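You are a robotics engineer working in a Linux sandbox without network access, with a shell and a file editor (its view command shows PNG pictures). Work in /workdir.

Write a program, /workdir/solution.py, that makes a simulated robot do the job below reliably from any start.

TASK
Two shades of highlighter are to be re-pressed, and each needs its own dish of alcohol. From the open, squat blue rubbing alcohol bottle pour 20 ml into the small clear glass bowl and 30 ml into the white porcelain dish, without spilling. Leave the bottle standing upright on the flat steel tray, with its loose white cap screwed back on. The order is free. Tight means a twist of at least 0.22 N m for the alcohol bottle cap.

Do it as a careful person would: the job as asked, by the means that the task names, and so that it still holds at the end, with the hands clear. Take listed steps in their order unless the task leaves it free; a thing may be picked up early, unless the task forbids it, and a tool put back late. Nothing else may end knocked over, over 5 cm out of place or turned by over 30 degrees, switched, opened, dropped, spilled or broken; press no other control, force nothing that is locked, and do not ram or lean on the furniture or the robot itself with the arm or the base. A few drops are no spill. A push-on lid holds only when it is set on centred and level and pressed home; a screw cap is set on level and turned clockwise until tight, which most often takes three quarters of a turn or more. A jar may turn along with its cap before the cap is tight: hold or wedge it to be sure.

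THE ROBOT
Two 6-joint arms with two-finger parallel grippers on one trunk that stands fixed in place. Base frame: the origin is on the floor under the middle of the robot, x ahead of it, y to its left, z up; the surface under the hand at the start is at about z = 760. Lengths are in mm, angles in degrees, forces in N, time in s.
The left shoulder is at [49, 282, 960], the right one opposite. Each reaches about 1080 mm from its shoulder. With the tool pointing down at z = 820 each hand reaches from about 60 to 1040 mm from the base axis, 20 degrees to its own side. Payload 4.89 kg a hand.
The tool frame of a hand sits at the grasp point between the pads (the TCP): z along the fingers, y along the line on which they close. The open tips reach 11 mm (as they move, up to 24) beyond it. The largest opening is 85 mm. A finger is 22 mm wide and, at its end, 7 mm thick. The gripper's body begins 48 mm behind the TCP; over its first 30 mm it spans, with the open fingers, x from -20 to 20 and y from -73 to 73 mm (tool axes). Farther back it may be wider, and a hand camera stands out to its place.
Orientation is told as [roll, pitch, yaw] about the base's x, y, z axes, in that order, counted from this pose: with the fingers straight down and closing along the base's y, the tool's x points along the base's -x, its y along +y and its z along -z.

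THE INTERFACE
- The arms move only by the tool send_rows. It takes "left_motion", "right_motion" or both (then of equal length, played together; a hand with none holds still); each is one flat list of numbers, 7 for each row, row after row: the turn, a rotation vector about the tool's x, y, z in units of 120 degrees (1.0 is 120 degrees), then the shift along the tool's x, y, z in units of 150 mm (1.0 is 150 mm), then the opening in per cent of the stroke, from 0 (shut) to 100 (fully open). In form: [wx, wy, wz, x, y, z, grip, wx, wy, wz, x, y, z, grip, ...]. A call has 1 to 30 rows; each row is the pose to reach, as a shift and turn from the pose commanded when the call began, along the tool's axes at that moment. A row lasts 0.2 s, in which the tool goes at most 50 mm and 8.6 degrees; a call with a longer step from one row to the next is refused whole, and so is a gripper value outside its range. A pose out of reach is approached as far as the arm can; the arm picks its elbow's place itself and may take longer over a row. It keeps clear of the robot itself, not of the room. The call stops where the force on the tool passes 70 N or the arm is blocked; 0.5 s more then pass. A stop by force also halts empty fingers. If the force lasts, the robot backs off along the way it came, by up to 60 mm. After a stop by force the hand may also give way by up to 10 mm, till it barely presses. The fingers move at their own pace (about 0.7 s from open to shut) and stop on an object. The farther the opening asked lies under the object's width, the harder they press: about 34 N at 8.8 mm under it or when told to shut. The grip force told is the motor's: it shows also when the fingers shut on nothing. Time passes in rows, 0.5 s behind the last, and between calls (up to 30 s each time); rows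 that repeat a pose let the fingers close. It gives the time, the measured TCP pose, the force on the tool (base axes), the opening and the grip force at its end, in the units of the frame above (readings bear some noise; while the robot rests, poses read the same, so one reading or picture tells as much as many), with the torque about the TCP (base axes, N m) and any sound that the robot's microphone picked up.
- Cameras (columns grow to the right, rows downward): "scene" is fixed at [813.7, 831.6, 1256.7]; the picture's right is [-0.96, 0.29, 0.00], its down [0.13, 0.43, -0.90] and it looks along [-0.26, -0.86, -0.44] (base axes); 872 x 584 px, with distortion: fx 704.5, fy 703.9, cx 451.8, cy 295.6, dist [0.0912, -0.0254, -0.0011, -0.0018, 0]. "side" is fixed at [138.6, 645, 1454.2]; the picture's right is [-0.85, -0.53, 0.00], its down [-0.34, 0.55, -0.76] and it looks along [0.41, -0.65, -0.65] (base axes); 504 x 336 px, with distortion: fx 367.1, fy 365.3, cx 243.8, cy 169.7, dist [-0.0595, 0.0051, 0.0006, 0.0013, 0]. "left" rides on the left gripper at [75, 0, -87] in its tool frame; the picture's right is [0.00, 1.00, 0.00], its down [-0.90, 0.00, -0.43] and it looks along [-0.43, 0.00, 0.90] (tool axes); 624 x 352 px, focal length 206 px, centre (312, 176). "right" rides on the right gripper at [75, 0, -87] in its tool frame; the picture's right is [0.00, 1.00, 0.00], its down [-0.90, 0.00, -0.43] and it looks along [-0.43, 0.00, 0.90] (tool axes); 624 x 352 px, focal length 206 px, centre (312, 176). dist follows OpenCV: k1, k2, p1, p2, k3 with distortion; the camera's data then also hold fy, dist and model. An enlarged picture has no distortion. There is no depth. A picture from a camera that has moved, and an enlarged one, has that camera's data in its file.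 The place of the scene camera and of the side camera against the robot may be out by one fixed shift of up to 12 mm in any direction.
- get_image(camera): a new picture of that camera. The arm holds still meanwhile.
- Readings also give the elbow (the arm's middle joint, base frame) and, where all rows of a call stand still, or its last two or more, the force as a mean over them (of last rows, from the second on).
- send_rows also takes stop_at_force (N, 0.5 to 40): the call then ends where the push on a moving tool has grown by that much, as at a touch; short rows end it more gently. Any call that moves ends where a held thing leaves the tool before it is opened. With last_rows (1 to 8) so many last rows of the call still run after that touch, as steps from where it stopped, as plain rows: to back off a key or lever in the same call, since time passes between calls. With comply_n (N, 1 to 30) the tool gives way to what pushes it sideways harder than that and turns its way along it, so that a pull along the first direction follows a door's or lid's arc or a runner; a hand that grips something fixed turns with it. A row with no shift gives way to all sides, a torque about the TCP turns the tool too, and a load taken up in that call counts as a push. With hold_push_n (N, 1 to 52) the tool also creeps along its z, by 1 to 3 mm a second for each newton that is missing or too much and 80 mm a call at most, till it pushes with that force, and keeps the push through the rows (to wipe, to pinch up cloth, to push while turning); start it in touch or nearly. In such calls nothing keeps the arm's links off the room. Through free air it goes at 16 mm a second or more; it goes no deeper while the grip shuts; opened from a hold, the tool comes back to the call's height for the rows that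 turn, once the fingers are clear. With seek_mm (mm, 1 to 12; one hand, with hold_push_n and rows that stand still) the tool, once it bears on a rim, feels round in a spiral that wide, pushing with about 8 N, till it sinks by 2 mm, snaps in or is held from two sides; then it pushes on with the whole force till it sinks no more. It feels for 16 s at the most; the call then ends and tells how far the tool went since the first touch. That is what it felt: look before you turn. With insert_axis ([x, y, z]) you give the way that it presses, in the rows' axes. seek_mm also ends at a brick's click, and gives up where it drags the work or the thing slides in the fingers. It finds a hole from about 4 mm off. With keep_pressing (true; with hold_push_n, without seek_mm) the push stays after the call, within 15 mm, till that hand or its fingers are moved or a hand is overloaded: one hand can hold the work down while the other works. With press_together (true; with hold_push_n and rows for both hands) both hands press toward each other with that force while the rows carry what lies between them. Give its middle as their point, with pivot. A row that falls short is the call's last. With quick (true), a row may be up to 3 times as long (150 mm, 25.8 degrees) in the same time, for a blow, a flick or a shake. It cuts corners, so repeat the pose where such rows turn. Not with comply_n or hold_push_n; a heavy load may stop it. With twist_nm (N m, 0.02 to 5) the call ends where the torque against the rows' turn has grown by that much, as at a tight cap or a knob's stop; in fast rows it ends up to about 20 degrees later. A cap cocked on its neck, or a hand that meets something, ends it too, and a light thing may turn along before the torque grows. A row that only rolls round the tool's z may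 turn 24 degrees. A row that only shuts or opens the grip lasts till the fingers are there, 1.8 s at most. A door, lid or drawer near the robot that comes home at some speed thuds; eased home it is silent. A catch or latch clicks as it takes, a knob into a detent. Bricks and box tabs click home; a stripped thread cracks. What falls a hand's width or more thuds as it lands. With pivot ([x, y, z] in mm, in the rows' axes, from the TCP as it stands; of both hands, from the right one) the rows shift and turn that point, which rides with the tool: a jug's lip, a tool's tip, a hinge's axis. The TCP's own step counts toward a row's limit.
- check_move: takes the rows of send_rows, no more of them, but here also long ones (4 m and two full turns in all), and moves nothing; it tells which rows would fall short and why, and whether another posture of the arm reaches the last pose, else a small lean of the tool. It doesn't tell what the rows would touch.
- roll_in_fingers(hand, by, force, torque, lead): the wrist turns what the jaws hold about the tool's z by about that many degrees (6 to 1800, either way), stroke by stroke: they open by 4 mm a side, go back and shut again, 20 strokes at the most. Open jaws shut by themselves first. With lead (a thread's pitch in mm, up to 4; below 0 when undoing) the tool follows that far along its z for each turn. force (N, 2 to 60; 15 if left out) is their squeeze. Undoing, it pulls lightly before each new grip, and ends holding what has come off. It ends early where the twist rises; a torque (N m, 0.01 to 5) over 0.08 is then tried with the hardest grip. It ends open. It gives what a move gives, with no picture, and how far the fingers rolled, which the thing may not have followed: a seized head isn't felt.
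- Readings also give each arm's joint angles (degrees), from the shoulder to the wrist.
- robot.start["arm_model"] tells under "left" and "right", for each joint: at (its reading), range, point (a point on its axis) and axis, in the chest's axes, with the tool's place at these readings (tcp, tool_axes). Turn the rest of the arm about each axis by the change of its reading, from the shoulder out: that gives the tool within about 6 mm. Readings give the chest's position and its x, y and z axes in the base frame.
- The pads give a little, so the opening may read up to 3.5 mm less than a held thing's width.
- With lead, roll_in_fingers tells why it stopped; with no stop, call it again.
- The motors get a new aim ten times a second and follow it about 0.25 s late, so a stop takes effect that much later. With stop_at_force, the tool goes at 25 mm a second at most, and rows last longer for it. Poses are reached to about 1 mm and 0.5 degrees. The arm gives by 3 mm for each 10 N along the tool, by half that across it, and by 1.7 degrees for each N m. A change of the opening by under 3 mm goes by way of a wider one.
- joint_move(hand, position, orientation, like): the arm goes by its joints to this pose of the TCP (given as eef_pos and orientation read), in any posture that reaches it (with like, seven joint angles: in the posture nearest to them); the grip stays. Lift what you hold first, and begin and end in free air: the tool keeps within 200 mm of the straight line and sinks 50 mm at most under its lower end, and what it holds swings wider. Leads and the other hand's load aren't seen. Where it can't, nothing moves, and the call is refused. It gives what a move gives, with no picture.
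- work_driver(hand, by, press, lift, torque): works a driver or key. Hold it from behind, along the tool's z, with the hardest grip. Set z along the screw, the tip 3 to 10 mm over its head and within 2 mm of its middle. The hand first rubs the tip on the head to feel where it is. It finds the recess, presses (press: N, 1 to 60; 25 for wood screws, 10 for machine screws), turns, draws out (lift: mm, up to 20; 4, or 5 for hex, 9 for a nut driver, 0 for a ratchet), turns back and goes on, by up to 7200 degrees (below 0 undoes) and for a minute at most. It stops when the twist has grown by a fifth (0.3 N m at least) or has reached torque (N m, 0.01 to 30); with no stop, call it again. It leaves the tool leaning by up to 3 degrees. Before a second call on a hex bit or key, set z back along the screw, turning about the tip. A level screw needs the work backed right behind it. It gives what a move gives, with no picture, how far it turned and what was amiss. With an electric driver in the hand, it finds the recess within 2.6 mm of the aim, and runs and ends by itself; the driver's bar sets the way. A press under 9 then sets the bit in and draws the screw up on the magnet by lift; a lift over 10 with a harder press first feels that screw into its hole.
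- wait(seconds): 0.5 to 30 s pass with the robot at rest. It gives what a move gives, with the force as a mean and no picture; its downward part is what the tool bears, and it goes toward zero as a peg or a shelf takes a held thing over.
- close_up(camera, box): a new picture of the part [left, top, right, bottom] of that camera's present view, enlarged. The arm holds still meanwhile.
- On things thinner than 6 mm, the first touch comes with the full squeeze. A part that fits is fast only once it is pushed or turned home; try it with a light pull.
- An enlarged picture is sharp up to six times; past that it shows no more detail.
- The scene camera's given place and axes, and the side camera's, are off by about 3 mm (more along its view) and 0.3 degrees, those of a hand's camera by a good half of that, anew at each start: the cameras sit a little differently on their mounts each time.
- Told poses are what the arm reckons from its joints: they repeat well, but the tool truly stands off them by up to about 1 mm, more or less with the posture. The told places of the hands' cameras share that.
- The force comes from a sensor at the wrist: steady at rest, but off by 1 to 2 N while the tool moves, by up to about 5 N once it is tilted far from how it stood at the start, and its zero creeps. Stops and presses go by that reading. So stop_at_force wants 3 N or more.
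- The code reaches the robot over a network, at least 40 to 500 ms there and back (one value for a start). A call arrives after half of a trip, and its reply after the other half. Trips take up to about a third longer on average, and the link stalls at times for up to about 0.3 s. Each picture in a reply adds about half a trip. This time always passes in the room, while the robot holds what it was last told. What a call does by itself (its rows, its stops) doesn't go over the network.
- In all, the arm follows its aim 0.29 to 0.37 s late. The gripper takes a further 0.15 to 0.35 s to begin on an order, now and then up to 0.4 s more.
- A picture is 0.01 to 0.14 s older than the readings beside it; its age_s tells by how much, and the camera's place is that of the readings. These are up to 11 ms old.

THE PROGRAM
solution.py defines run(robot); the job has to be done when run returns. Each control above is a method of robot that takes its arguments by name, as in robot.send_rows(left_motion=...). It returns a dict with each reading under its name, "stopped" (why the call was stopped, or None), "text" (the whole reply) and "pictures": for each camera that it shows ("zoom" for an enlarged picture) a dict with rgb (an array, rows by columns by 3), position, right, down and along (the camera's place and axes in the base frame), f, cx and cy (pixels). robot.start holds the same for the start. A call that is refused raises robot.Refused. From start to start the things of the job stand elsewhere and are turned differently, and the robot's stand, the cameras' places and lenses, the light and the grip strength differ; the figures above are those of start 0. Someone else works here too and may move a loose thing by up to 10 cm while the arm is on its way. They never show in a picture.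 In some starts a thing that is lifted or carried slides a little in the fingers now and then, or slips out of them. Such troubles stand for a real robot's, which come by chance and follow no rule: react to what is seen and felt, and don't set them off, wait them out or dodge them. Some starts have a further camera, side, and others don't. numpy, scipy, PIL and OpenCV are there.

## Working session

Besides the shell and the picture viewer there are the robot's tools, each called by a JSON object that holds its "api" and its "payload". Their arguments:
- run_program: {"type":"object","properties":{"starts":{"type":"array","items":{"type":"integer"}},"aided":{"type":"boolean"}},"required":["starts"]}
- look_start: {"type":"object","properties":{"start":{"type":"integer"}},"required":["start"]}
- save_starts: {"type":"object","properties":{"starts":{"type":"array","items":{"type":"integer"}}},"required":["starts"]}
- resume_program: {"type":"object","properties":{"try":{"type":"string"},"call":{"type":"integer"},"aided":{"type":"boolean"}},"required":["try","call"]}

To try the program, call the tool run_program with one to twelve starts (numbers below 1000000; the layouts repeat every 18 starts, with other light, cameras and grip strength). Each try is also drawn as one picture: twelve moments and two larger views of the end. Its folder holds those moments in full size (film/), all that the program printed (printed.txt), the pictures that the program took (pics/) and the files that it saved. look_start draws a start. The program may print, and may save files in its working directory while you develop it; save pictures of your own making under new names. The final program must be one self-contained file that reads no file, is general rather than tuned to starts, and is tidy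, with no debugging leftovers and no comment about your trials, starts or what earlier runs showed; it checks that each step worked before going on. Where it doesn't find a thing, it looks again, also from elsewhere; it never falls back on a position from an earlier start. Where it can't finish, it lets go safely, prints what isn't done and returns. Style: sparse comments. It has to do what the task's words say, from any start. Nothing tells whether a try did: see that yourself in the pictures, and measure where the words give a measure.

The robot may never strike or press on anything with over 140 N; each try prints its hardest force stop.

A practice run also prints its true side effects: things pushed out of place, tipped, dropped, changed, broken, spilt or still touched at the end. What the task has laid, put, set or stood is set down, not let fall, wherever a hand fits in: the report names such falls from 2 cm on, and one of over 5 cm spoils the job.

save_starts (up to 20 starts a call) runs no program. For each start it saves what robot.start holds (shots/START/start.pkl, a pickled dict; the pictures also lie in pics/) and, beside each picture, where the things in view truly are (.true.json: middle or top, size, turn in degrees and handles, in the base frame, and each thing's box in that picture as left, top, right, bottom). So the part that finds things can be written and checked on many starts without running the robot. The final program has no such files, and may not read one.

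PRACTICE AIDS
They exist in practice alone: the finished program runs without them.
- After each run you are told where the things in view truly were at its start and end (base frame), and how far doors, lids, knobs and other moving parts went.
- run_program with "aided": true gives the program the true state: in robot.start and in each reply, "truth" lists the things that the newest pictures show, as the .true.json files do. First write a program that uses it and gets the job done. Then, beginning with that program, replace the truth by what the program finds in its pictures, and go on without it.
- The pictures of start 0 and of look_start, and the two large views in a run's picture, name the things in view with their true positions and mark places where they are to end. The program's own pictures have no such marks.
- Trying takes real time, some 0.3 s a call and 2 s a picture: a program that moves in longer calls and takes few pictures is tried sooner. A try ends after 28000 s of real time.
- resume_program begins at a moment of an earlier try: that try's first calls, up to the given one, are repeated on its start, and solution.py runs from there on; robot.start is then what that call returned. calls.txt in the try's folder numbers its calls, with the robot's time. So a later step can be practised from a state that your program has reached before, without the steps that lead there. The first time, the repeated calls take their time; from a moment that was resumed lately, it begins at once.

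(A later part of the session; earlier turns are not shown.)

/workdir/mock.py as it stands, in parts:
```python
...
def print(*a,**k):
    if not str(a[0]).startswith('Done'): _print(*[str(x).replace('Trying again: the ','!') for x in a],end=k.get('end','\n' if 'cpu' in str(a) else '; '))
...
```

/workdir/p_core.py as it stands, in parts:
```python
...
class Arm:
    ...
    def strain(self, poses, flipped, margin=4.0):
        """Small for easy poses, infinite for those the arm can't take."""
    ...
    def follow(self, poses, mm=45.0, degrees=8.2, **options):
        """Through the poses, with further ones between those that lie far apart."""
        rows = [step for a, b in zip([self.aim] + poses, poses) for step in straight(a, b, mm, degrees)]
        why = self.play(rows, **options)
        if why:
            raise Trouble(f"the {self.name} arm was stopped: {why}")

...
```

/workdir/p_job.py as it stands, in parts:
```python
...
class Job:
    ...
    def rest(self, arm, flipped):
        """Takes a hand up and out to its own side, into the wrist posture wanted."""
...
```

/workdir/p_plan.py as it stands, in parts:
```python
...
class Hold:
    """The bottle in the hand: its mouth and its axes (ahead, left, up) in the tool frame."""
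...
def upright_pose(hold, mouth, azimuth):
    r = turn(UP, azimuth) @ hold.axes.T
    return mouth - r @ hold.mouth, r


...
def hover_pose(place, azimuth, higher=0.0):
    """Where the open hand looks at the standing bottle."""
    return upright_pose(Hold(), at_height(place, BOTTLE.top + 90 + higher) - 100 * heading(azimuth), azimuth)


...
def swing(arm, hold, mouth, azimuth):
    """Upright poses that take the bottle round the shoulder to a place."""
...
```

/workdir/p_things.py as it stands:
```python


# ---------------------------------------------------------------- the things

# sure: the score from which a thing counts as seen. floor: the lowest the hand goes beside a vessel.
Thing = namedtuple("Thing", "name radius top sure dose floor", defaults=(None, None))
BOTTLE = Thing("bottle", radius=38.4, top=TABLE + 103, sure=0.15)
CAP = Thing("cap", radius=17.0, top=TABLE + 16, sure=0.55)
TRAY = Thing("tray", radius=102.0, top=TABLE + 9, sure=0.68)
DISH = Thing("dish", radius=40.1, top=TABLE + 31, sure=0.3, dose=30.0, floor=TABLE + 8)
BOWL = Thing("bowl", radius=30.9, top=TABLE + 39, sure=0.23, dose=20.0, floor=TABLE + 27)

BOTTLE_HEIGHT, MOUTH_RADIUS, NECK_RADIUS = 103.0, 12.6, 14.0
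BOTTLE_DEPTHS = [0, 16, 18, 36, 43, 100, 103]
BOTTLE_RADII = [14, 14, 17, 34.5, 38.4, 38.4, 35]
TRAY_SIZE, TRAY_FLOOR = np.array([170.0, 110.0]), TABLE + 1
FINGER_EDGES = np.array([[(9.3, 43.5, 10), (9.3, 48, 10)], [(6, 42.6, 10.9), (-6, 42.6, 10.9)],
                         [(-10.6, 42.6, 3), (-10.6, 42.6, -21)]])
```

```bash
cd /workdir && sed -n 770,1309p solution.py
```

```text
        self.onset = top - max(volume, 0) * (1 / self.PROMPT - 1) / self.ML_PER_DEGREE


# ---------------------------------------------------------------- the job

# x, y to either side, z and forward lean of the hands while they look over the bench.
STATIONS = ((450, 200, 1080, 0), (650, 200, 1060, 0), (780, 150, 1040, 22))
CAP_GRIP = 27.0  # the TCP over the cap's lower edge
ON_COLLAR = 6.0  # the TCP over the mouth when the fingertips meet the bottle's collar
SEATED, HOME = 6.0, 13.5  # how much of the neck the cap hides
TWIST, TIGHT, STROKE = 0.35, 0.28, 100


class Job:
    def __init__(self, robot):
        self.arms = [Arm(robot, "left"), Arm(robot, "right")]
        self.places = {}
        self.surveys = 0
        self.clutter = None
        self.carrier = self.capper = None  # the arms that have the bottle and the cap
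        self.hold = Hold()
        self.way_back = []
        self.flow = Flow()
        self.meant = {DISH: 0.0, BOWL: 0.0}
        self.ahead = [DISH, BOWL, TRAY]
        self.stood = None  # the bottle's place on the tray
        self.closed = False

    def other(self, arm):
        return self.arms[arm is self.arms[0]]

    # Finding things

    def place(self, thing):
        if thing not in self.places:
            self.survey()
        if thing not in self.places:
            raise Trouble(f"the {thing.name} was not found")
        return self.places[thing]

    def moved(self, thing, pic=None):
        """Notes a thing's new place if the picture shows it; else it will be searched for."""
        old = self.places.pop(thing)
        if pic is not None:
            place, score = next(spot(thing, [pic], old))
            if score > thing.sure and apart(place, old) > 8:
                self.places[thing] = place
        return Trouble(f"the {thing.name} is not where it was")

    def survey(self):
        for arm in self.arms:
            if arm.flipped or arm.aim[0][2] < 1000:
                self.rest(arm, flipped=arm is self.carrier)
        free = [arm for arm in self.arms if arm is not self.carrier]
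        aside = (0, 70, -50)[self.surveys % 3]
        self.surveys += 1
        pics = []
        for x, y, z, lean in STATIONS:
            for arm, side in ((free[0], 1), (free[-1], -1)):
                self.look_from(arm, [x + aside / 2, side * (y + aside), z], lean)
                pics.append(above_fingers(arm.picture()))
        for thing in (BOTTLE, DISH, CAP, TRAY):
            if thing not in self.places:
                place, score = next(spot(thing, pics))
                if score > thing.sure:
                    self.places[thing] = place
        if BOWL not in self.places:
            self.pick_out_bowl(pics, free)
        area = Area(*BENCH, 4.0)
        covered = np.nan_to_num(off_table(pics, area, TABLE + 8)) > 0.6
        for thing, place in self.places.items():
            if thing is not BOWL:
                covered &= np.hypot(area.x - place[0], area.y - place[1]) > thing.radius * 1.1 + 18
        self.clutter = area, ndimage.binary_dilation(covered, iterations=4)
        for arm in free:
            arm.follow([down_pose([560, arm.side * 250, 1080], 180)])

    def look_from(self, arm, point, lean):
        point = np.array(point, float)
        if point[1] * arm.side < 0:
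            point[1] = -arm.side * 50
        while not np.isfinite(arm.strain([leaning_pose(point, lean)], False)) and point[0] > 450:
            point[0] -= 20
        arm.follow([leaning_pose(point, lean)])

    def pick_out_bowl(self, pics, free):
        """Glass is faint, so each likely place gets a closer look."""
        likely = (place for place, _ in spot(BOWL, pics)
                  if all(apart(place, known) > 65 for known in self.places.values()))
        for place in islice(likely, 6):
            arm, side = (free[0], 1) if place[1] > 0 else (free[-1], -1)
            x = np.clip(place[0] - 120, 450, 780)
            self.look_from(arm, [x, side * 150, 1040], np.clip((place[0] - x - 40) / 5, 0, 35))
            found = self.rim(arm, BOWL, place)
            if found is not None:
                self.places[BOWL] = found
                return

    def rim(self, arm, vessel, place):
        """A vessel's exact middle if it is near the place, else None."""
        pic = arm.close_up(at_height(place, vessel.top), vessel.radius + 22)
        rough, score = next(spot(vessel, [pic], place, 16))
        if score > vessel.sure:
            centre, _, share = fit_rim(pic, vessel, rough)
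            if share > 0.5:
                return centre
        return None

    def crowding(self, points, beside):
        """A cost for bringing the points near other things."""
        cost = 0.0
        for thing, place in self.places.items():
            if thing not in (beside, TRAY) and not (thing is BOTTLE and self.carrier):
                near = np.hypot(*(points - place)[:, :2].T) < thing.radius + 12
                cost += 12 * (points[near, 2] < thing.top + 8).any()
        area, covered = self.clutter
        low = points[points[:, 2] < TABLE + 66]
        if len(low):
            cost += 4 * min(10 * area.at(covered, low).mean(), 1)
        return cost

    # Getting about

    def rest(self, arm, flipped):
        """Takes a hand up and out to its own side, into the wrist posture wanted."""
        pan = arm.side * 55
        hold = self.hold if arm is self.carrier else Hold()
        point, mouth = [at_height(arm.base + out * heading(pan), z) for out, z in ((520, 1090), (580, 1100))]
        arm.travel(at_height(arm.aim[0], max(arm.aim[0][2], 950)), mm=30)
        arm.follow(swing(arm, hold, mouth, pan) if arm.flipped else glide(arm, point, pan + 180))
        if arm.flipped != flipped:
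            arm.repose(*(upright_pose(hold, mouth, pan) if flipped else down_pose(point, pan + 180)), flipped)

    def carry(self, poses):
        """Takes the bottle to the first pose round the shoulder, and on through the others."""
        arm, (p, r) = self.carrier, poses[0]
        arm.follow(swing(arm, self.hold, p + r @ self.hold.mouth, azimuth_of(r @ self.hold.axes[:, 0])) + poses)

    # The bottle

    def mouth(self, arm, place, radius=30.0):
        """The mouth of the standing bottle if it is near the place, else None."""
        pic = arm.close_up(place, radius)
        centre, axis, share = fit_mouth(pic, place, UP)
        if share < 0.75 or angle_between(axis, UP) > 6 or abs(centre[2] - place[2]) > 8:
            return None
        ray = centre - pic["position"]
        return pic["position"] + ray * (place - pic["position"])[2] / ray[2]

    def grip_bottle(self, arm, azimuth):
        """Shuts the fingers round the standing bottle; returns its mouth."""
        place = self.place(BOTTLE)
        p, r = hover_pose(place, azimuth, 60)
        way = swing(arm, Hold(), p + r @ Hold().mouth, azimuth)
        arm.follow(way + [hover_pose(place, azimuth)] * 2, grip=100)
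        found, score = next(spot(BOTTLE, [arm.picture()], place, 150))
        mouth = self.mouth(arm, at_height(found, place[2]), 45) if score > BOTTLE.sure else None
        if mouth is None:
            raise self.moved(BOTTLE)
        self.places[BOTTLE] = mouth
        if apart(mouth, place) > 30:
            raise Trouble("the bottle is not where it was")
        for short, options in ((62, {"mm": 30}), (0, {"mm": 12, "stop_at_force": 6})):
            p, r = upright_pose(Hold(), mouth, azimuth)
            arm.travel(p - short * heading(azimuth) + short / 10 * UP, r, rest=1, **options)
            seen = self.mouth(arm, mouth)
            if seen is None:
                raise self.moved(BOTTLE, arm.picture())
            mouth = self.places[BOTTLE] = seen
        arm.trim(*upright_pose(Hold(), mouth, azimuth))
        arm.fingers(0)
        if not arm.holds(2 * BOTTLE.radius):
            raise Trouble("the fingers missed the bottle")
        return mouth

    def cost_of(self, arm, hold, thing):
        if thing not in self.places:
            return 0.0
        if thing in (BOTTLE, TRAY):
            return best_side(arm, hold, self.places[thing], self.crowding).cost
        return best_stance(arm, hold, self.places[thing], thing, self.crowding).cost

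    def take_bottle(self, goal):
        """Has the bottle well held, in a hand that can bring it to the goal."""
        self.place(goal)
        if self.carrier:
            self.measure_hold()
            if goal is TRAY or self.hold.slid < 11:
                if np.isfinite(self.cost_of(self.carrier, self.hold, goal)):
                    return self.carrier
            self.stand_bottle(self.places[BOTTLE])
        place = self.place(BOTTLE)
        costs = [self.cost_of(arm, Hold(), BOTTLE) + self.cost_of(arm, Hold(), goal)
                 + sum(min(self.cost_of(arm, Hold(), thing), 30) for thing in self.ahead if thing is not goal)
                 - 3 * arm.flipped for arm in self.arms]
        if not np.isfinite(min(costs)):
            raise Trouble(f"no hand can bring the bottle to the {goal.name}")
        arm = self.arms[int(np.argmin(costs))]
        self.rest(self.other(arm), flipped=False)
        if not arm.flipped:
            self.rest(arm, flipped=True)
        mouth = self.grip_bottle(arm, best_side(arm, Hold(), place, self.crowding).azimuth)
        self.carrier, self.hold = arm, Hold()
        arm.follow([(arm.aim[0] + rise * UP, arm.aim[1]) for rise in (5, 12, CARRY - mouth[2])], mm=18)
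        self.measure_hold()
        return arm

    def measure_hold(self):
        """The bottle may slide and turn in the fingers."""
        arm = self.carrier
        if not arm.holds(2 * BOTTLE.radius):
            raise Trouble("the bottle slipped out")
        for radius in (28, 45):
            p, r = arm.pose
            mouth, axis = p + r @ self.hold.mouth, r @ self.hold.axes[:, 2]
            mouth, axis, share = fit_mouth(arm.close_up(mouth, radius, axis), mouth, axis)
            if share > 0.75:
                x, _, z = r.T @ axis
                seen = Hold(np.degrees(np.arctan2(-z, x)), r.T @ (mouth - p))
                slid = np.linalg.norm(seen.mouth - self.hold.mouth)
                if abs(seen.pitch - self.hold.pitch) > 0.7 or slid > 0.8:
                    self.hold = seen
                return
        raise Trouble("the bottle's mouth can't be seen")

    def stand_bottle(self, place):
        """Sets the bottle down so that its mouth comes to the place; returns the hand's picture of it."""
        arm = self.carrier
        side = best_side(arm, self.hold.for_standing(), place, self.crowding)
        if not np.isfinite(side.cost):
            raise Trouble("the place for the bottle is out of reach")
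        self.carry([upright_pose(self.hold, at_height(place, CARRY), side.azimuth)] * 2)
        self.measure_hold()
        hold = self.hold.for_standing()
        p, r = upright_pose(hold, place, side.azimuth)
        p = p + 36 * np.sin(np.radians(hold.pitch - self.hold.pitch)) * UP
        arm.travel(p + 26 * UP, r, mm=20, degrees=4)
        touched = arm.go(p - 7 * UP, mm=3, stop_at_force=4)
        self.measure_hold()
        p, r = arm.pose
        foot = (p + (self.hold.mouth + BOTTLE_POINTS @ self.hold.axes.T) @ r.T)[:, 2].min()
        if not touched or foot > place[2] - BOTTLE_HEIGHT + 4.5:
            raise Trouble("the bottle found no flat place to stand")
        self.places[BOTTLE], self.carrier = place, None
        self.leave_bottle(arm, side.azimuth)
        mouth = self.mouth(arm, place, 45)
        if mouth is None:
            raise self.moved(BOTTLE, arm.picture())
        self.places[BOTTLE] = mouth
        return arm.picture()

    def leave_bottle(self, arm, azimuth):
        arm.fingers(85)
        back = arm.aim[0] - 55 * heading(azimuth) + 12 * UP, arm.aim[1]
        arm.follow([back], mm=15)
        arm.follow([hover_pose(self.places[BOTTLE], azimuth)] * 2)

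    # Pouring

    def pour(self, vessel):
        arm = self.take_bottle(vessel)
        place = self.places[vessel]
        stance = best_stance(arm, self.hold, place, vessel, self.crowding)
        way = way_to_look(self.hold, place, stance)
        self.carry(way[:1])
        self.way_back = way[::-1]
        arm.follow(way + way[-1:])
        place = self.rim(arm, vessel, place)
        if place is None:
            raise self.moved(vessel, arm.picture())
        self.places[vessel] = place
        self.fill(vessel, stance)
        self.way_back = []
        arm.follow(way[-1:], mm=15, degrees=4)
        arm.follow(way[::-1])
        self.ahead.remove(vessel)

    def volume(self, vessel):
        pic = self.carrier.close_up(self.places[vessel], vessel.radius + 7)
        centre, size, share = fit_rim(pic, vessel, self.places[vessel])
        if share < 0.5:
            raise self.moved(vessel, self.carrier.picture())
        return pool_volume(pic, vessel, centre, size)

    def fill(self, vessel, stance):
        """Pours in measured steps, each a little short of what is missing."""
        def tip(tilts):
            self.measure_hold()
            poses = [pouring_pose(self.hold, self.places[vessel], stance, vessel, t) for t in tilts]
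            if not np.isfinite(self.carrier.strain(poses, True, margin=1)):
                raise Trouble(f"the bottle can't be tipped over the {vessel.name} from this side")
            self.carrier.follow(poses, mm=15, degrees=6)

        tip([self.flow.ready_tilt()] * 2)
        volume = self.volume(vessel)
        while (missing := vessel.dose - volume) > 0.05 * vessel.dose:
            step = min(0.82 * missing, 0.6 * missing + 1.8, vessel.dose / 2)
            tilts = self.flow.tilts_for(step)
            if max(tilts) > FULL_TILT + 5 or self.meant[vessel] > volume + 1.3 * vessel.dose:
                raise Trouble(f"no more than {volume:.0f} ml can be seen in the {vessel.name}")
            tip(tilts)
            self.meant[vessel] += step
            before, volume = volume, self.volume(vessel)
            self.flow.learn(max(tilts), volume - before)
        verdict = "Done" if volume < 1.12 * vessel.dose else "Too much"
        print(f"{verdict}: the {vessel.name} holds about {volume:.1f} ml")

    # Standing and closing

    def still_on_tray(self):
        return self.stood is not None and not self.carrier and apart(self.place(BOTTLE), self.stood) < 8

    def put_on_tray(self):
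        if self.still_on_tray():
            return
        self.stood = None
        self.take_bottle(TRAY)
        try:
            pic = self.stand_bottle(at_height(self.places[TRAY], TRAY_FLOOR + BOTTLE_HEIGHT))
        except Trouble:
            self.places.pop(TRAY)
            raise
        if not on_tray(pic, self.places[BOTTLE]):
            raise self.moved(TRAY)
        self.stood = self.places[BOTTLE]

    def closing_stances(self, place):
        """Which hand holds the bottle from where, and how the other stands over it."""
        options = []
        for holder in self.arms:
            capper = self.other(holder)
            line = unit(at_height(place - capper.base, 0))
            for side in sides(holder, Hold(), place, self.crowding):
                wrist = place - holder.hand * heading(side.azimuth)
                room = holder.side * np.cross(line, wrist - capper.base)[2]
                for azimuth in (side.azimuth, side.azimuth + 180):
                    poses = [down_pose(place + z * UP, azimuth + a)
                             for z in (10, 100) for a in range(-50, 51, 10)]
                    cost = side.cost + capper.strain(poses, False) + max(220 - room, 0) / 25
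                    if room > 110 and np.isfinite(cost):
                        options.append((cost, holder, side.azimuth, azimuth))
        if not options:
            raise Trouble("the hands can't both reach the bottle")
        return min(options, key=lambda option: option[0])[1:]

    def take_cap(self, arm):
        place = self.place(CAP)

        def cost(azimuth):
            poses = [down_pose(at_height(place, z), azimuth + a)
                     for z in (TABLE + CAP_GRIP, 930) for a in (0, 45, 90)]
            points = np.concatenate([p + HAND * [1, 0.75, 1] @ r.T for p, r in poses[:3]])
            return arm.strain(poses, False) + self.crowding(points, CAP) + angle_between(
                heading(azimuth + 45), at_height(arm.base - place, 0)) / 90

        azimuth = min(range(0, 360, 15), key=cost)
        hover = at_height(place, 930) + 30 * heading(azimuth)
        arm.follow(glide(arm, at_height(hover, 1000), azimuth) + [down_pose(hover, azimuth)] * 2, grip=70)
        for z in (TABLE + 60, TABLE + CAP_GRIP):
            found, score = next(spot(CAP, [arm.close_up(place, 40)], place, 14))
            if score < CAP.sure:
                raise self.moved(CAP, above_fingers(arm.picture()))
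            place = self.places[CAP] = found
            options = {"mm": 10, "stop_at_force": 6} if z < TABLE + 60 else {}
            arm.travel(*down_pose(at_height(place, z), azimuth), rest=1, **options)
        # Two grips at right angles centre it in the hand.
        arm.fingers(0)
        arm.fingers(50)
        arm.play([down_pose(arm.aim[0], azimuth + a) for a in (22.5, 45, 67.5, 90)])
        arm.fingers(0)
        if not arm.holds(2 * CAP.radius):
            raise Trouble("the fingers missed the cap")
        self.capper = arm
        arm.follow([(arm.aim[0] + rise * UP, arm.aim[1]) for rise in (8, 190)], mm=30)
        self.check_cap()

    def check_cap(self):
        if not self.capper.holds(2 * CAP.radius):
            raise Trouble("the cap slipped out")

    def close_bottle(self):
        """One hand holds the bottle on the tray while the other screws the cap on."""
        if self.closed:
            return
        self.put_on_tray()
        holder, side, azimuth = self.closing_stances(self.place(BOTTLE))
        capper = self.other(holder)
        self.place(CAP)
        for arm in sorted(self.arms, key=lambda arm: not arm.flipped):
            self.rest(arm, flipped=arm is holder)
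        self.take_cap(capper)
        pan = azimuth_of(self.stood - capper.base) + 30 * capper.side
        capper.follow(glide(capper, at_height(capper.base + 520 * heading(pan), 1000), pan + 180))
        mouth = self.grip_bottle(holder, side)
        if not self.still_on_tray():
            raise Trouble("the bottle has left its place on the tray")
        self.seat_cap(capper, holder, mouth, azimuth)
        self.capper = None
        del self.places[CAP]
        twist = self.screw_cap(capper, holder, mouth, azimuth)
        print(f"Done: the cap is tight at {twist:.2f} N m" if twist else "Not done: the cap screwed home")
        self.closed = True
        capper.fingers(56)
        self.rest(capper, flipped=False)
        self.leave_bottle(holder, side)
        seen = on_tray(holder.picture(), mouth)
        print(f"{'Done' if seen else 'Not sure'}: the bottle stands on the tray")

    def seat_cap(self, capper, holder, mouth, azimuth):
        """The cap may have slid along the fingers, so it is lowered till it touches."""
        mouth = self.mouth(holder, mouth)
        if mouth is None:
            raise self.moved(BOTTLE)
        over = down_pose(mouth + (CAP_GRIP + 14) * UP, azimuth)
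        capper.follow(glide(capper, at_height(over[0], 1000), azimuth) + [over] * 2, mm=30)
        for reach in (5, 8):
            capper.trim(*over)
            self.check_cap()
            capper.go(mouth + (ON_COLLAR - 3) * UP, mm=3, stop_at_force=5)
            touch = capper.pose[0][2]
            if self.covered(holder, mouth) >= SEATED:
                return
            if touch < mouth[2] + ON_COLLAR + 4:
                raise Trouble("the cap sits too deep in the fingers")
            capper.play([capper.aim] * 3, hold_push_n=8, seek_mm=reach)
            if capper.pose[0][2] < touch - 2.5 and self.covered(holder, mouth) >= SEATED:
                return
            capper.shift(12 * UP)
        raise Trouble("the cap would not go over the neck")

    def covered(self, holder, mouth):
        return covered_depth(holder.close_up(mouth - 6 * UP, 36), mouth)

    def screw_cap(self, capper, holder, mouth, azimuth):
        """The twist at which the cap is tight and home, else None."""
        p = at_height(capper.aim[0], mouth[2] + CAP_GRIP - 13)

        def twist():
            return abs(capper.reading("wrist_torque")[2])

        def give_way():
            push = at_height(capper.reading("force"), 0)
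            if np.linalg.norm(push) > 4:
                p[:] += 0.2 * np.clip(push, -15, 15)

        def stroke(way):
            """Open fingers let the cap settle level before each grip. True once it binds."""
            give_way()
            first = azimuth + way * STROKE / 2
            capper.fingers(46)
            capper.follow(glide(capper, p, first))
            capper.fingers(0)
            if not capper.holds(2 * CAP.radius):
                raise Trouble("the cap left the neck")
            poses = [down_pose(p, first - way * a) for a in range(10, STROKE + 1, 10)]
            capper.play(poses, hold_push_n=5, **({"twist_nm": TWIST} if way > 0 else {}))
            return twist() > TIGHT

        undo = 0
        for _ in range(3):
            for _ in range(undo):
                stroke(-1)
            strokes = next((n for n in range(1, 8) if stroke(1)), 0)
            reached = twist()
            capper.fingers(46)
            capper.follow(glide(capper, p, azimuth))
            # A cap that binds early and high sits cocked on the thread.
            if strokes and self.covered(holder, mouth) >= (HOME if strokes < 3 else HOME - 2.5):
                return reached
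            undo = strokes + 1
        return None

    # When something goes wrong

    def recover(self):
        """Rights the bottle, takes the hands clear, the upper one first, and puts the cap back."""
        way, self.way_back = self.way_back, []
        if self.carrier and not self.carrier.holds(2 * BOTTLE.radius):
            self.carrier = None
        if self.capper and not self.capper.holds(2 * CAP.radius):
            self.capper = None
        for arm in sorted(self.arms, key=lambda arm: arm.flipped):
            if arm is self.carrier:
                tilts = [angle_between(r @ self.hold.axes[:, 2], UP) for _, r in [arm.aim] + way]
                way = [pose for pose, tilt in zip(way, tilts[1:]) if tilt < tilts[0]]
                arm.follow(way or [(at_height(arm.aim[0], max(arm.aim[0][2], CARRY - 57)), arm.aim[1])], mm=20)
                continue
            if arm is not self.capper:
                arm.fingers(85 if arm.flipped else 56)
            if not arm.flipped:
                self.rest(arm, flipped=False)
            elif arm.aim[0][2] < 950:
                arm.travel(at_height(arm.aim[0], 960), mm=20)
        if self.capper:
            self.put_cap_back()

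    def put_cap_back(self):
        arm, place = self.capper, self.places[CAP]
        self.rest(self.other(arm), self.other(arm).flipped)
        azimuth = azimuth_of(arm.base - place)
        low = down_pose(at_height(place, TABLE + 50), azimuth)
        arm.follow(glide(arm, at_height(place, 1000), azimuth) + [low])
        arm.go(at_height(place, TABLE + 18), mm=3, stop_at_force=4)
        arm.fingers(56)
        self.capper = None
        arm.travel(at_height(place, 980))

    def finish(self):
        if self.carrier:
            self.stand_bottle(self.places[BOTTLE])
        for arm in sorted(self.arms, key=lambda arm: arm.flipped):
            self.rest(arm, arm.flipped)


def attempt(job, robot, step, tries=6):
    """Runs a step till it works; returns what stood in the way if it never does."""
    for _ in range(tries):
        try:
            step()
            return None
        except (Trouble, robot.Refused) as trouble:
            why = trouble
            print(f"Trying again: {why}")
        try:
            job.recover()
        except (Trouble, robot.Refused) as trouble:
            print(f"Could not back off: {trouble}")
    return why


def run(robot):
    job = Job(robot)
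    for what, step in (("30 ml in the porcelain dish", lambda: job.pour(DISH)),
                       ("20 ml in the glass bowl", lambda: job.pour(BOWL)),
                       ("the bottle on the tray", job.put_on_tray),
                       ("the cap screwed tight", job.close_bottle),
                       ("the hands clear", job.finish)):
        why = attempt(job, robot, step)
        if why:
            print(f"Not done: {what} ({why})")
```

```bash
cd /workdir && ls runs | tail -15; cat runs/020*/printed.txt | cut -c1-400 | head -60; cat mock.py | head -120
```

```text
017_start22
017_start23
017_start49
018_start20
018_start54
018_start55
018_start56
018_start57
018_start58
018_start59
018_start60
018_start61
018_start62
019_start59
020_start59
t: 77.5
left_eef_pos: [285.7, 25.9, 821.2]
left_orientation: [0.5, 74.7, 157.0]
left_force: [3.4, 1.5, 6.4]
left_wrist_torque: [0.38, 0.91, -0.38]
left_gripper_width: 85.2
left_gripper_force: 0.0
left_joint angles: [61.4, 23.7, 0.0, 136.7, 51.3, -126.3, 11.8]
left_elbow: [136.0, 267.0, 1348.9]
left hand out of reach, approached as far as the arm can: row 4 (row 4: the arm would meet the robot's body; short by 9.0 mm and 0.0 degrees)
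right_eef_pos: [358.6, -846.2, 1089.9]
right_orientation: [0.0, 0.1, -54.9]
right_force: [0.7, -0.8, -0.2]
right_wrist_torque: [0.11, 0.1, 0.0]
right_gripper_width: 85.2
right_gripper_force: 0.2
right_joint angles: [-69.9, 2.0, 0.0, 95.7, 97.6, 90.0, -15.0]
right_elbow: [72.0, -432.1, 1385.1]
left joints allow a turn about the tool's z of: [110.0, -160.0]
chest position: [0.1, -0.1, 960.0]
chest axes: [[1.0, 0.0, 0.0], [0.0, 1.0, 0.0], [0.0, 0.0, 1.0]]
"""kinematic mock: python3 mock.py [layouts] ; MOVE=thing to shift one thing by up to 100 mm"""
import sys,os; from dev import *
from scipy.spatial import cKDTree
import warnings,time; warnings.filterwarnings('ignore')
exec(''.join(open('/workdir/'+f).read() for f in ('p_core.py','p_things.py','p_plan.py','p_fit.py','p_see.py','p_pour.py','p_job.py')))
def places_of(i):
    T=true_of(i); g=lambda n: np.array(T[n].get('centre',T[n].get('top')))
    P=dict(bottle=g('rubbing alcohol bottle'),dish=g('porcelain mixing dish'),bowl=g('small glass bowl'),tray=g('drying tray')); P['cap']=P['bowl']-[385,219,13]; P['tamper']=P['cap']+[290,-225,0]; P['pot']=P['bowl']+[-17,61,0]; P['lid']=P['cap']+[428,-245,0]
    return P
SIZE=dict(bottle=(38.4,863),dish=(40,791),bowl=(31,799),cap=(17,776),tamper=(22,818),pot=(15,786),lid=(36,818))
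def segdist(a,b,c,d):
    s=np.linspace(0,1,12)[:,None]; return np.linalg.norm((a+(b-a)*s)[:,None]-(c+(d-c)*s)[None],axis=2).min()
class Mock:
    class Refused(Exception): pass
    def __init__(s,i,P):
        s.start=pickle.load(open(f'shots/{i}/start.pkl','rb')); s.P=P; s.r=dict(s.start); s.t=0; s.bad={}; s.held={}; s.strokes=0; s.gap=s.hgap=999; s.hgapt=0; s.fail=os.environ.get('FAIL'); s.trace=[]
        s.k={n:Arm(s,n) for n in('left','right')}; s.aim={n:s.k[n].pose for n in s.k}; s.fl={n:False for n in s.k}; s.w={n:85. for n in s.k}; s.q={n:s.k[n].joints(*s.aim[n],False)[0] for n in s.k}; s.capped=False
    def warn(s,k,v): s.bad.setdefault(k,(round(s.t),v))
    def links(s,n):
        a=s.k[n]; p,r=s.aim[n]; q=np.radians(s.q[n]); ah=heading(-a.side*s.q[n][0]); el=a.base+a.upper*(np.sin(q[1])*ah+np.cos(q[1])*UP); kn=el+a.fore*(np.sin(q[1]+q[2])*ah+np.cos(q[1]+q[2])*UP)
        return [a.base,el,kn,p-a.hand*r[:,2],p-130*r[:,2]]
    def put(s,n,p,r,jump=False):
        a=s.k[n]; q,spare=a.joints(p,r,s.fl[n])
        if spare<0: s.warn('reach',(n,p))
        if (q<a.limits[:,0]).any() or (q>a.limits[:,1]).any(): s.warn('limit',(n,q))
        if not jump and np.abs(q-s.q[n]).max()>30: s.warn('jump',(n,q,s.q[n]))
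        if abs(abs(q[4])-90)>75: s.warn('singular',(n,q))
        s.q[n]=q; s.aim[n]=(p,r)
        pts=p+HAND*[1,0.75 if s.w[n]<62 else 1,1]@r.T
        if s.held.get(n)=='bottle':
            pts=load_points(Hold(),(p,r)); s.P['bottle']=p+r@Hold().mouth
        if s.held.get(n)=='cap': s.P['cap']=p.copy()
        if pts[:,2].min()<757.5: s.warn('table',(n,p))
        for k,(rad,top) in SIZE.items():
            if k in s.held.values() or (k=='cap' and s.capped): continue
            if k in('bottle','cap') and apart(p,s.P[k])<70 and (k=='cap' or s.fl[n]) : continue
            if k=='bottle' and apart(p,s.P[k])<5: continue
            if ((np.hypot(*(pts-s.P[k])[:,:2].T)<rad+2)&(pts[:,2]<top+2)).any(): s.warn('hit '+k,(n,p))
        A,B=s.links('left'),s.links('right'); g=min(segdist(a,b,c,d) for a,b in zip(A,A[1:]) for c,d in zip(B,B[1:]))
        if g<s.gap: s.gap,s.gapt=g,s.t
        H={k:s.aim[k][0]+HAND*[1,0.75 if s.w[k]<62 else 1,1]@s.aim[k][1].T for k in s.k}
        if np.linalg.norm(s.aim['left'][0]-s.aim['right'][0])<700:
            h=cKDTree(H['left']).query(H['right'])[0].min()
            for k,L in (('left',B),('right',A)):
                h=min(h,cKDTree(np.concatenate([np.linspace(a,b,20) for a,b in zip(L[:3],L[1:4])])).query(H[k])[0].min()-60)
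            if h<s.hgap: s.hgap,s.hgapt=h,s.t
    def reply(s,stopped=None):
        for n in s.k:
            p,r=s.aim[n]; s.r[n+'_eef_pos']=p; s.r[n+'_orientation']=Rotation.from_matrix(r@TOOL_DOWN).as_euler('xyz',degrees=True); s.r[n+'_gripper_width']=s.w[n]; s.r[n+'_joint angles']=np.insert(s.q[n],2,0)
            s.r[n+'_wrist_torque']=[0,0,.4 if stopped=='twist' else 0]
        return dict(s.r,stopped=stopped,text='',t=s.t)
    def send_rows(s,left_motion=None,right_motion=None,**o):
        n='left' if left_motion else 'right'; rows=np.reshape(left_motion or right_motion,(-1,7)); P0,R0=s.aim[n]; assert len(rows)<=30
        s.t+=.8
        for row in rows:
            p,r=P0+R0@row[3:6]*150,R0@Rotation.from_rotvec(row[:3]*120,degrees=True).as_matrix(); p0,r0=s.aim[n]; d=Rotation.from_matrix(r0.T@r).as_rotvec(degrees=True); s.t+=.2
            roll=np.hypot(d[0],d[1])<.01 and np.linalg.norm(p-p0)<.01
            if np.linalg.norm(p-p0)>50 or np.linalg.norm(d)>(24 if roll else 8.6): s.warn('refused',(n,p-p0,d))
            s.put(n,p,r); w=row[6]*.85
            if w<10 and n not in s.held:
                s.held[n]='bottle' if s.fl[n] else 'cap'
            if w<10 and s.fail=='neck' and s.capped and s.held[n]=='cap':
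                s.fail=None; s.capped=False; del s.held[n]; s.P['cap']=places_of(i)['cap']+[20,30,0]; s.w[n]=0; return s.reply()
            if w>10 and n in s.held: s.capped|=s.held[n]=='cap' and p[2]>860; del s.held[n]
            s.w[n]={'bottle':74,'cap':33}[s.held[n]] if n in s.held else w
            if 'stop_at_force' in o and s.held.get(n)=='bottle' and s.P['bottle'][2]<864.5: return s.reply('force')
            if 'stop_at_force' in o and s.held.get(n)=='cap' and p[2]<883 and p[2]>800: return s.reply('force')
            if 'stop_at_force' in o and s.held.get(n)=='cap' and p[2]<788: return s.reply('force')
        if 'twist_nm' in o:
            s.strokes+=1
            if s.strokes==3: return s.reply('twist')
        return s.reply()
    def joint_move(s,hand,position,orientation,like):
        s.fl[hand]=like[5]<0; s.t+=5; s.put(hand,np.array(position),Rotation.from_euler('xyz',orientation,degrees=True).as_matrix()@TOOL_DOWN,True); return s.reply()
    def get_image(s,camera): s.cam=camera; return dict(pictures={camera:s.start['pictures'][camera]})
    def close_up(s,camera,box): s.cam=camera; return dict(pictures={'zoom':s.start['pictures'][camera]})
def spot(thing,pics,near=None,reach=125):
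    if near is not None and M.pending and M.pending[0]==thing.name: M.P[thing.name]=M.P[thing.name]+M.pending[1]; M.pending=None
    p=at_height(M.P[thing.name],thing.top)
    while True: yield (p,1.) if near is None or apart(p,near)<(min(reach,30) if os.environ.get('FAR') else reach) else (near,0.)
def fit_mouth(pic,c,ax,level=False): return (c,ax,1.) if 'bottle' in M.held.values() else (at_height(M.P['bottle'],c[2]),UP,1.)
def fit_rim(pic,v,p): return p,1.,1.
def covered_depth(*a):
    if M.fail=='seat':
        M.n=getattr(M,'n',0)+1
        if M.n<=2: return 1
    return 15
def on_tray(pic,p): return apart(p,M.P['tray'])<20
def off_table(pics,area,z): return 1.*((np.hypot(area.x-M.P['tamper'][0],area.y-M.P['tamper'][1])<16)|((abs(area.x-M.P['bowl'][0]+97)<135)&(abs(area.y-M.P['bowl'][1])<180)))
Job.volume=lambda s,v: s.meant[v]
for name in ('fill','grip_bottle','seat_cap','stand_bottle'):
    def wrap(f,name=name):
        def g(s,*a):
            M.trace.append({'fill':lambda:f'{a[0].name}:{s.carrier.name[0]}{a[1].azimuth:.0f}/{a[1].lean}/{a[1].cost:.1f}','grip_bottle':lambda:f'grip:{a[0].name[0]}{a[1]:.0f}','seat_cap':lambda:f'cap:{a[0].name[0]}{a[3]:.0f}','stand_bottle':lambda:'stand'}[name]()); return f(s,*a)
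        return g
    setattr(Job,name,wrap(getattr(Job,name)))
_print=print
def print(*a,**k):
    if not str(a[0]).startswith('Done'): _print(*[str(x).replace('Trying again: the ','!') for x in a],end=k.get('end','\n' if 'cpu' in str(a) else '; '))
rng=np.random.default_rng(int(os.environ.get('SEED',0)))
for i in [int(a) for a in sys.argv[1:]] or range(18):
    P=places_of(i); M=Mock(i,P); M.pending=None; t0=time.time(); k=os.environ.get('MOVE')
    if k:
        for _ in range(99):
            d=heading(rng.uniform(0,360))*rng.uniform(60,100); q=P[k]+d
            if all(apart(q,P[o])>SIZE.get(k,(90,))[0]+SIZE.get(o,(90,))[0]+20 for o in P if o!=k) and q[0]>P['cap'][0]-100: break
        if k=='tray': M.P[k]=q
        else: M.pending=(k,d)
    print(i,end=' '); run(M); print(' '.join(M.trace),f't={M.t:.0f} gap {M.gap:.0f}@{M.gapt:.0f} hands {M.hgap:.0f}@{M.hgapt:.0f} cpu {time.time()-t0:.0f}',M.bad or '')
```

View /workdir/start0/pics/000_scene.png

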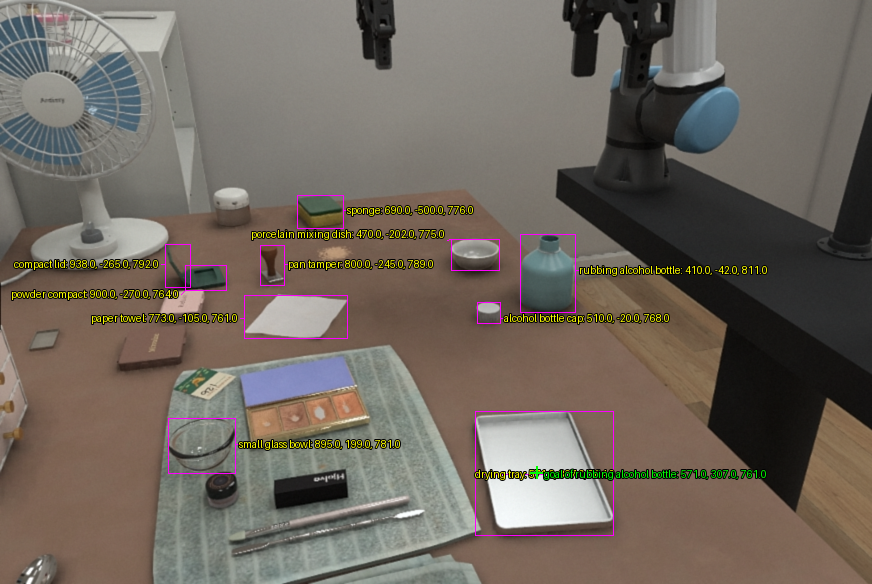

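```bash
cd /workdir && cat > e7.py <<'EOF'

def run(robot):
    job = Job(robot)
    for arm in job.arms:
        job.rest(arm, flipped=True)
        p, r = hover_pose(np.array([450, arm.side*100, 863.]), -arm.side*30, 60)
        arm.follow(swing(arm, Hold(), p + r @ Hold().mouth, -arm.side*30))
        print(arm.name, 'hand', arm.hand, 'wrist', arm.wrist, arm.base)
        for y in (120, 0, -100):
          for az in (-20, -40):
            line = []
            for wx in (40, 70, 100, 120, 140, 160, 180):
                p, r = upright_pose(Hold(), np.array([0, 0, 863.]), az*arm.side)
                w = p - arm.hand * r[:, 2]
                p = p + [wx - w[0], y*arm.side - w[1], 0]
                o, a = arm.aim
                row = list(Rotation.from_matrix(a.T @ r).as_rotvec(degrees=True) / 120) + list(a.T @ (p - o) / 150) + [100]
                t = robot.check_move(**{arm.name + '_motion': [float(v) for v in row]})['text']
                import re
                m = re.search(r'short by ([\d.]+)', t)
                line.append(f"{wx}:{'B' if 'body' in t else ''}{m.group(1) if m else 'ok'}{'' if np.isfinite(arm.strain([(p,r)],True)) else '*'}")
            print(y, az, round(w[2]), ' '.join(line))
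        print(t[-400:])
        job.rest(arm, flipped=True)
EOF
./mk.sh p_core.py p_things.py p_plan.py p_fit.py p_see.py p_pour.py p_job.py e7.py
```

```text
1333 solution.py
```

{"api": "run_program", "payload": {"starts": [59]}}

```text
start 59: the program crashed; ended at 17 s after 4 calls; force stops 0; side effects: none; picture: runs/021_start59/film.png
truly, at the start (base frame, mm): rubbing alcohol bottle middle [348.0, -1.0, 811.0], turned -157.0 degrees; small glass bowl middle [795.0, 49.0, 781.0], turned -90.0 degrees; porcelain mixing dish middle [343.0, -251.0, 775.0], turned -111.0 degrees; drying tray top [417.0, 263.0, 761.0], turned -89.0 degrees; face cloth middle [710.0, 385.0, 773.0], its own corners [[573.0, 525.0, 768.0], [577.0, 261.0, 767.0], [843.0, 263.0, 775.0], [840.0, 509.0, 775.0]], 100% lying open; face cloth middle [730.0, 372.0, 768.0], its own corners [[591.0, 503.0, 768.0], [609.0, 242.0, 769.0], [875.0, 256.0, 768.0], [859.0, 502.0, 768.0]], 100% lying open; face cloth middle [717.0, 374.0, 763.0], its own corners [[576.0, 505.0, 763.0], [590.0, 242.0, 763.0], [861.0, 258.0, 763.0], [848.0, 504.0, 763.0]], 100% lying open; pan tamper middle [700.0, -395.0, 789.0], turned -75.0 degrees; makeup spatula middle [685.0, 185.0, 767.0], turned -1.0 degrees; silicone applicator brush middle [692.0, 169.0, 769.0], turned 0.0 degrees; paper towel middle [673.0, -255.0, 761.0], its own corners [[652.0, -177.0, 764.0], [597.0, -283.0, 760.0], [695.0, -333.0, 760.0], [749.0, -227.0, 761.0]], 100% lying open; lipstick cap middle [685.0, 135.0, 775.0], turned 86.0 degrees; lipstick middle [719.0, 132.0, 775.0], turned 86.0 degrees; pigment pot lid middle [778.0, 110.0, 781.0], turned -90.0 degrees; compact lid middle [830.0, -325.0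, 771.0], turned to -0.0 degrees (shut 0.0, open 110.0); compact lid middle [838.0, -415.0, 792.0], turned to 110.0 degrees (shut 0.0, open 110.0)
truly, at the end (base frame, mm): rubbing alcohol bottle middle [348.0, -1.0, 811.0], turned -157.0 degrees; small glass bowl middle [795.0, 49.0, 781.0], turned -90.0 degrees; porcelain mixing dish middle [343.0, -251.0, 775.0], turned -111.0 degrees; drying tray top [417.0, 263.0, 761.0], turned -89.0 degrees; drying tray middle [417.0, 263.0, 764.0], turned -89.0 degrees; pan tamper middle [700.0, -395.0, 789.0], turned -75.0 degrees; paper towel middle [673.0, -255.0, 761.0], its own corners [[652.0, -177.0, 764.0], [597.0, -283.0, 760.0], [695.0, -333.0, 760.0], [749.0, -227.0, 761.0]], 100% lying open; compact lid middle [830.0, -325.0, 771.0], turned to -0.0 degrees (shut 0.0, open 110.0); compact lid middle [838.0, -415.0, 792.0], turned to 110.0 degrees (shut 0.0, open 110.0); lipstick cap middle [685.0, 135.0, 775.0], turned 86.0 degrees; peach highlighter pan middle [642.0, 4.0, 771.0], turned -87.0 degrees; silicone applicator brush middle [692.0, 169.0, 769.0], turned 0.0 degrees; powder compact middle [830.0, -325.0, 764.0], turned -96.0 degrees; powder compact middle [800.0, -420.0, 764.0], turned -82.0 degrees; makeup spatula middle [685.0, 185.0, 767.0], turned -1.0 degrees; alcohol bottle cap middle [410.0, -170.0, 768.0], turned -90.0 degrees
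truly, parts that move: compact lid turns from 0 (shut) to 110 (open) degrees: -0 at the start, -0 to -0 on the way, -0 at the end; compact lid turns from 0 (shut) to 110 (open) degrees: 110 at the start, 110 to 110 on the way, 110 at the end; compact lid turns from 0 (shut) to 110 (open) degrees: -0 at the start, -0 to -0 on the way, -0 at the end; palette lid turns from 0 (shut) to 180 (open) degrees: 180 at the start, 180 to 180 on the way, 180 at the end; digital scale tare button slides from 0 (shut) to 2 (open) mm: -0 at the start, -0 to -0 on the way, -0 at the end
Traceback (most recent call last):
  File "solution.py", line 1316, in run
    arm.follow(swing(arm, Hold(), p + r @ Hold().mouth, -arm.side*30))
    ~~~~~~~~~~^^^^^^^^^^^^^^^^^^^^^^^^^^^^^^^^^^^^^^^^^^^^^^^^^^^^^^^^
  File "solution.py", line 172, in follow
    raise Trouble(f"the {self.name} arm was stopped: {why}")
<run_path>.Trouble: the left arm was stopped: out of reach
```

```bash
cd /workdir && python3 - <<'EOF'
s=open('e7.py').read()
s=s.replace("""        p, r = hover_pose(np.array([450, arm.side*100, 863.]), -arm.side*30, 60)
        arm.follow(swing(arm, Hold(), p + r @ Hold().mouth, -arm.side*30))
""","""        p, r = hover_pose(np.array([520, -arm.side*20, 863.]), -arm.side*30, 60)
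        print(arm.strain([(p, r)], True))
        arm.follow(swing(arm, Hold(), p + r @ Hold().mouth, -arm.side*30))
""")
open('e7.py','w').write(s)
EOF
./mk.sh p_core.py p_things.py p_plan.py p_fit.py p_see.py p_pour.py p_job.py e7.py
```

```text
1334 solution.py
```

{"api": "run_program", "payload": {"starts": [59]}}

```text
start 59: the program ran to its end; ended at 90 s after 100 calls; force stops 0; side effects: none; picture: runs/022_start59/film.png
truly, at the start (base frame, mm): rubbing alcohol bottle middle [348.0, -1.0, 811.0], turned -157.0 degrees; small glass bowl middle [795.0, 49.0, 781.0], turned -90.0 degrees; porcelain mixing dish middle [343.0, -251.0, 775.0], turned -111.0 degrees; drying tray top [417.0, 263.0, 761.0], turned -89.0 degrees; face cloth middle [710.0, 385.0, 773.0], its own corners [[573.0, 525.0, 768.0], [577.0, 261.0, 767.0], [843.0, 263.0, 775.0], [840.0, 509.0, 775.0]], 100% lying open; face cloth middle [730.0, 372.0, 768.0], its own corners [[591.0, 503.0, 768.0], [609.0, 242.0, 769.0], [875.0, 256.0, 768.0], [859.0, 502.0, 768.0]], 100% lying open; face cloth middle [717.0, 374.0, 763.0], its own corners [[576.0, 505.0, 763.0], [590.0, 242.0, 763.0], [861.0, 258.0, 763.0], [848.0, 504.0, 763.0]], 100% lying open; pan tamper middle [700.0, -395.0, 789.0], turned -75.0 degrees; makeup spatula middle [685.0, 185.0, 767.0], turned -1.0 degrees; silicone applicator brush middle [692.0, 169.0, 769.0], turned 0.0 degrees; paper towel middle [673.0, -255.0, 761.0], its own corners [[652.0, -177.0, 764.0], [597.0, -283.0, 760.0], [695.0, -333.0, 760.0], [749.0, -227.0, 761.0]], 100% lying open; lipstick cap middle [685.0, 135.0, 775.0], turned 86.0 degrees; lipstick middle [719.0, 132.0, 775.0], turned 86.0 degrees; pigment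 pot lid middle [778.0, 110.0, 781.0], turned -90.0 degrees; compact lid middle [830.0, -325.0, 771.0], turned to -0.0 degrees (shut 0.0, open 110.0); compact lid middle [838.0, -415.0, 792.0], turned to 110.0 degrees (shut 0.0, open 110.0)
truly, at the end (base frame, mm): rubbing alcohol bottle middle [348.0, -1.0, 811.0], turned -157.0 degrees; small glass bowl middle [795.0, 49.0, 781.0], turned -90.0 degrees; porcelain mixing dish middle [343.0, -251.0, 775.0], turned -111.0 degrees; drying tray top [417.0, 263.0, 761.0], turned -89.0 degrees; digital scale tare button middle [579.0, 660.0, 779.0], slid to -0.0 (shut 0.0, open 2.0); sponge middle [590.0, -650.0, 776.0]; digital scale middle [665.0, 715.0, 769.0], turned -90.0 degrees
truly, parts that move: compact lid turns from 0 (shut) to 110 (open) degrees: -0 at the start, -0 to -0 on the way, -0 at the end; compact lid turns from 0 (shut) to 110 (open) degrees: 110 at the start, 110 to 110 on the way, 110 at the end; compact lid turns from 0 (shut) to 110 (open) degrees: -0 at the start, -0 to -0 on the way, -0 at the end; palette lid turns from 0 (shut) to 180 (open) degrees: 180 at the start, 180 to 180 on the way, 180 at the end; digital scale tare button slides from 0 (shut) to 2 (open) mm: -0 at the start, -0 to -0 on the way, -0 at the end
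0.04839334616976216
left hand 242.06951999999998 wrist 99.96787999999998 [ 60.1 419.9 960. ]
120 -20 869 40:B26.0 70:ok 100:ok 120:ok 140:ok 160:ok 180:ok
120 -40 869 40:B38.0 70:B24.0 100:ok 120:ok 140:ok 160:ok 180:ok
0 -20 869 40:B28.0 70:ok 100:ok 120:ok 140:ok 160:ok 180:ok
0 -40 869 40:B45.0 70:B29.0 100:ok 120:ok 140:ok 160:ok 180:ok
-100 -20 869 40:B33.0 70:ok 100:ok 120:ok 140:ok 160:ok 180:ok
-100 -40 869 40:B54.0 70:B36.0 100:ok 120:ok 140:ok 160:ok 180:ok
every row is in reach
0.0484971540505599
right hand 242.09800000000004 wrist 99.99499999999999 [  60.1 -420.1  960. ]
120 -20 869 40:B27.0 70:ok 100:ok 120:ok 140:ok 160:ok 180:ok
120 -40 869 40:B40.0 70:B26.0 100:ok 120:ok 140:ok 160:ok 180:ok
0 -20 869 40:B29.0 70:ok 100:ok 120:ok 140:ok 160:ok 180:ok
0 -40 869 40:B47.0 70:B33.0 100:ok 120:ok 140:ok 160:ok 180:ok
-100 -20 869 40:B36.0 70:ok 100:ok 120:ok 140:ok 160:ok 180:ok
-100 -40 869 40:B57.0 70:B39.0 100:ok 120:ok 140:ok 160:ok 180:ok
every row is in reach
```

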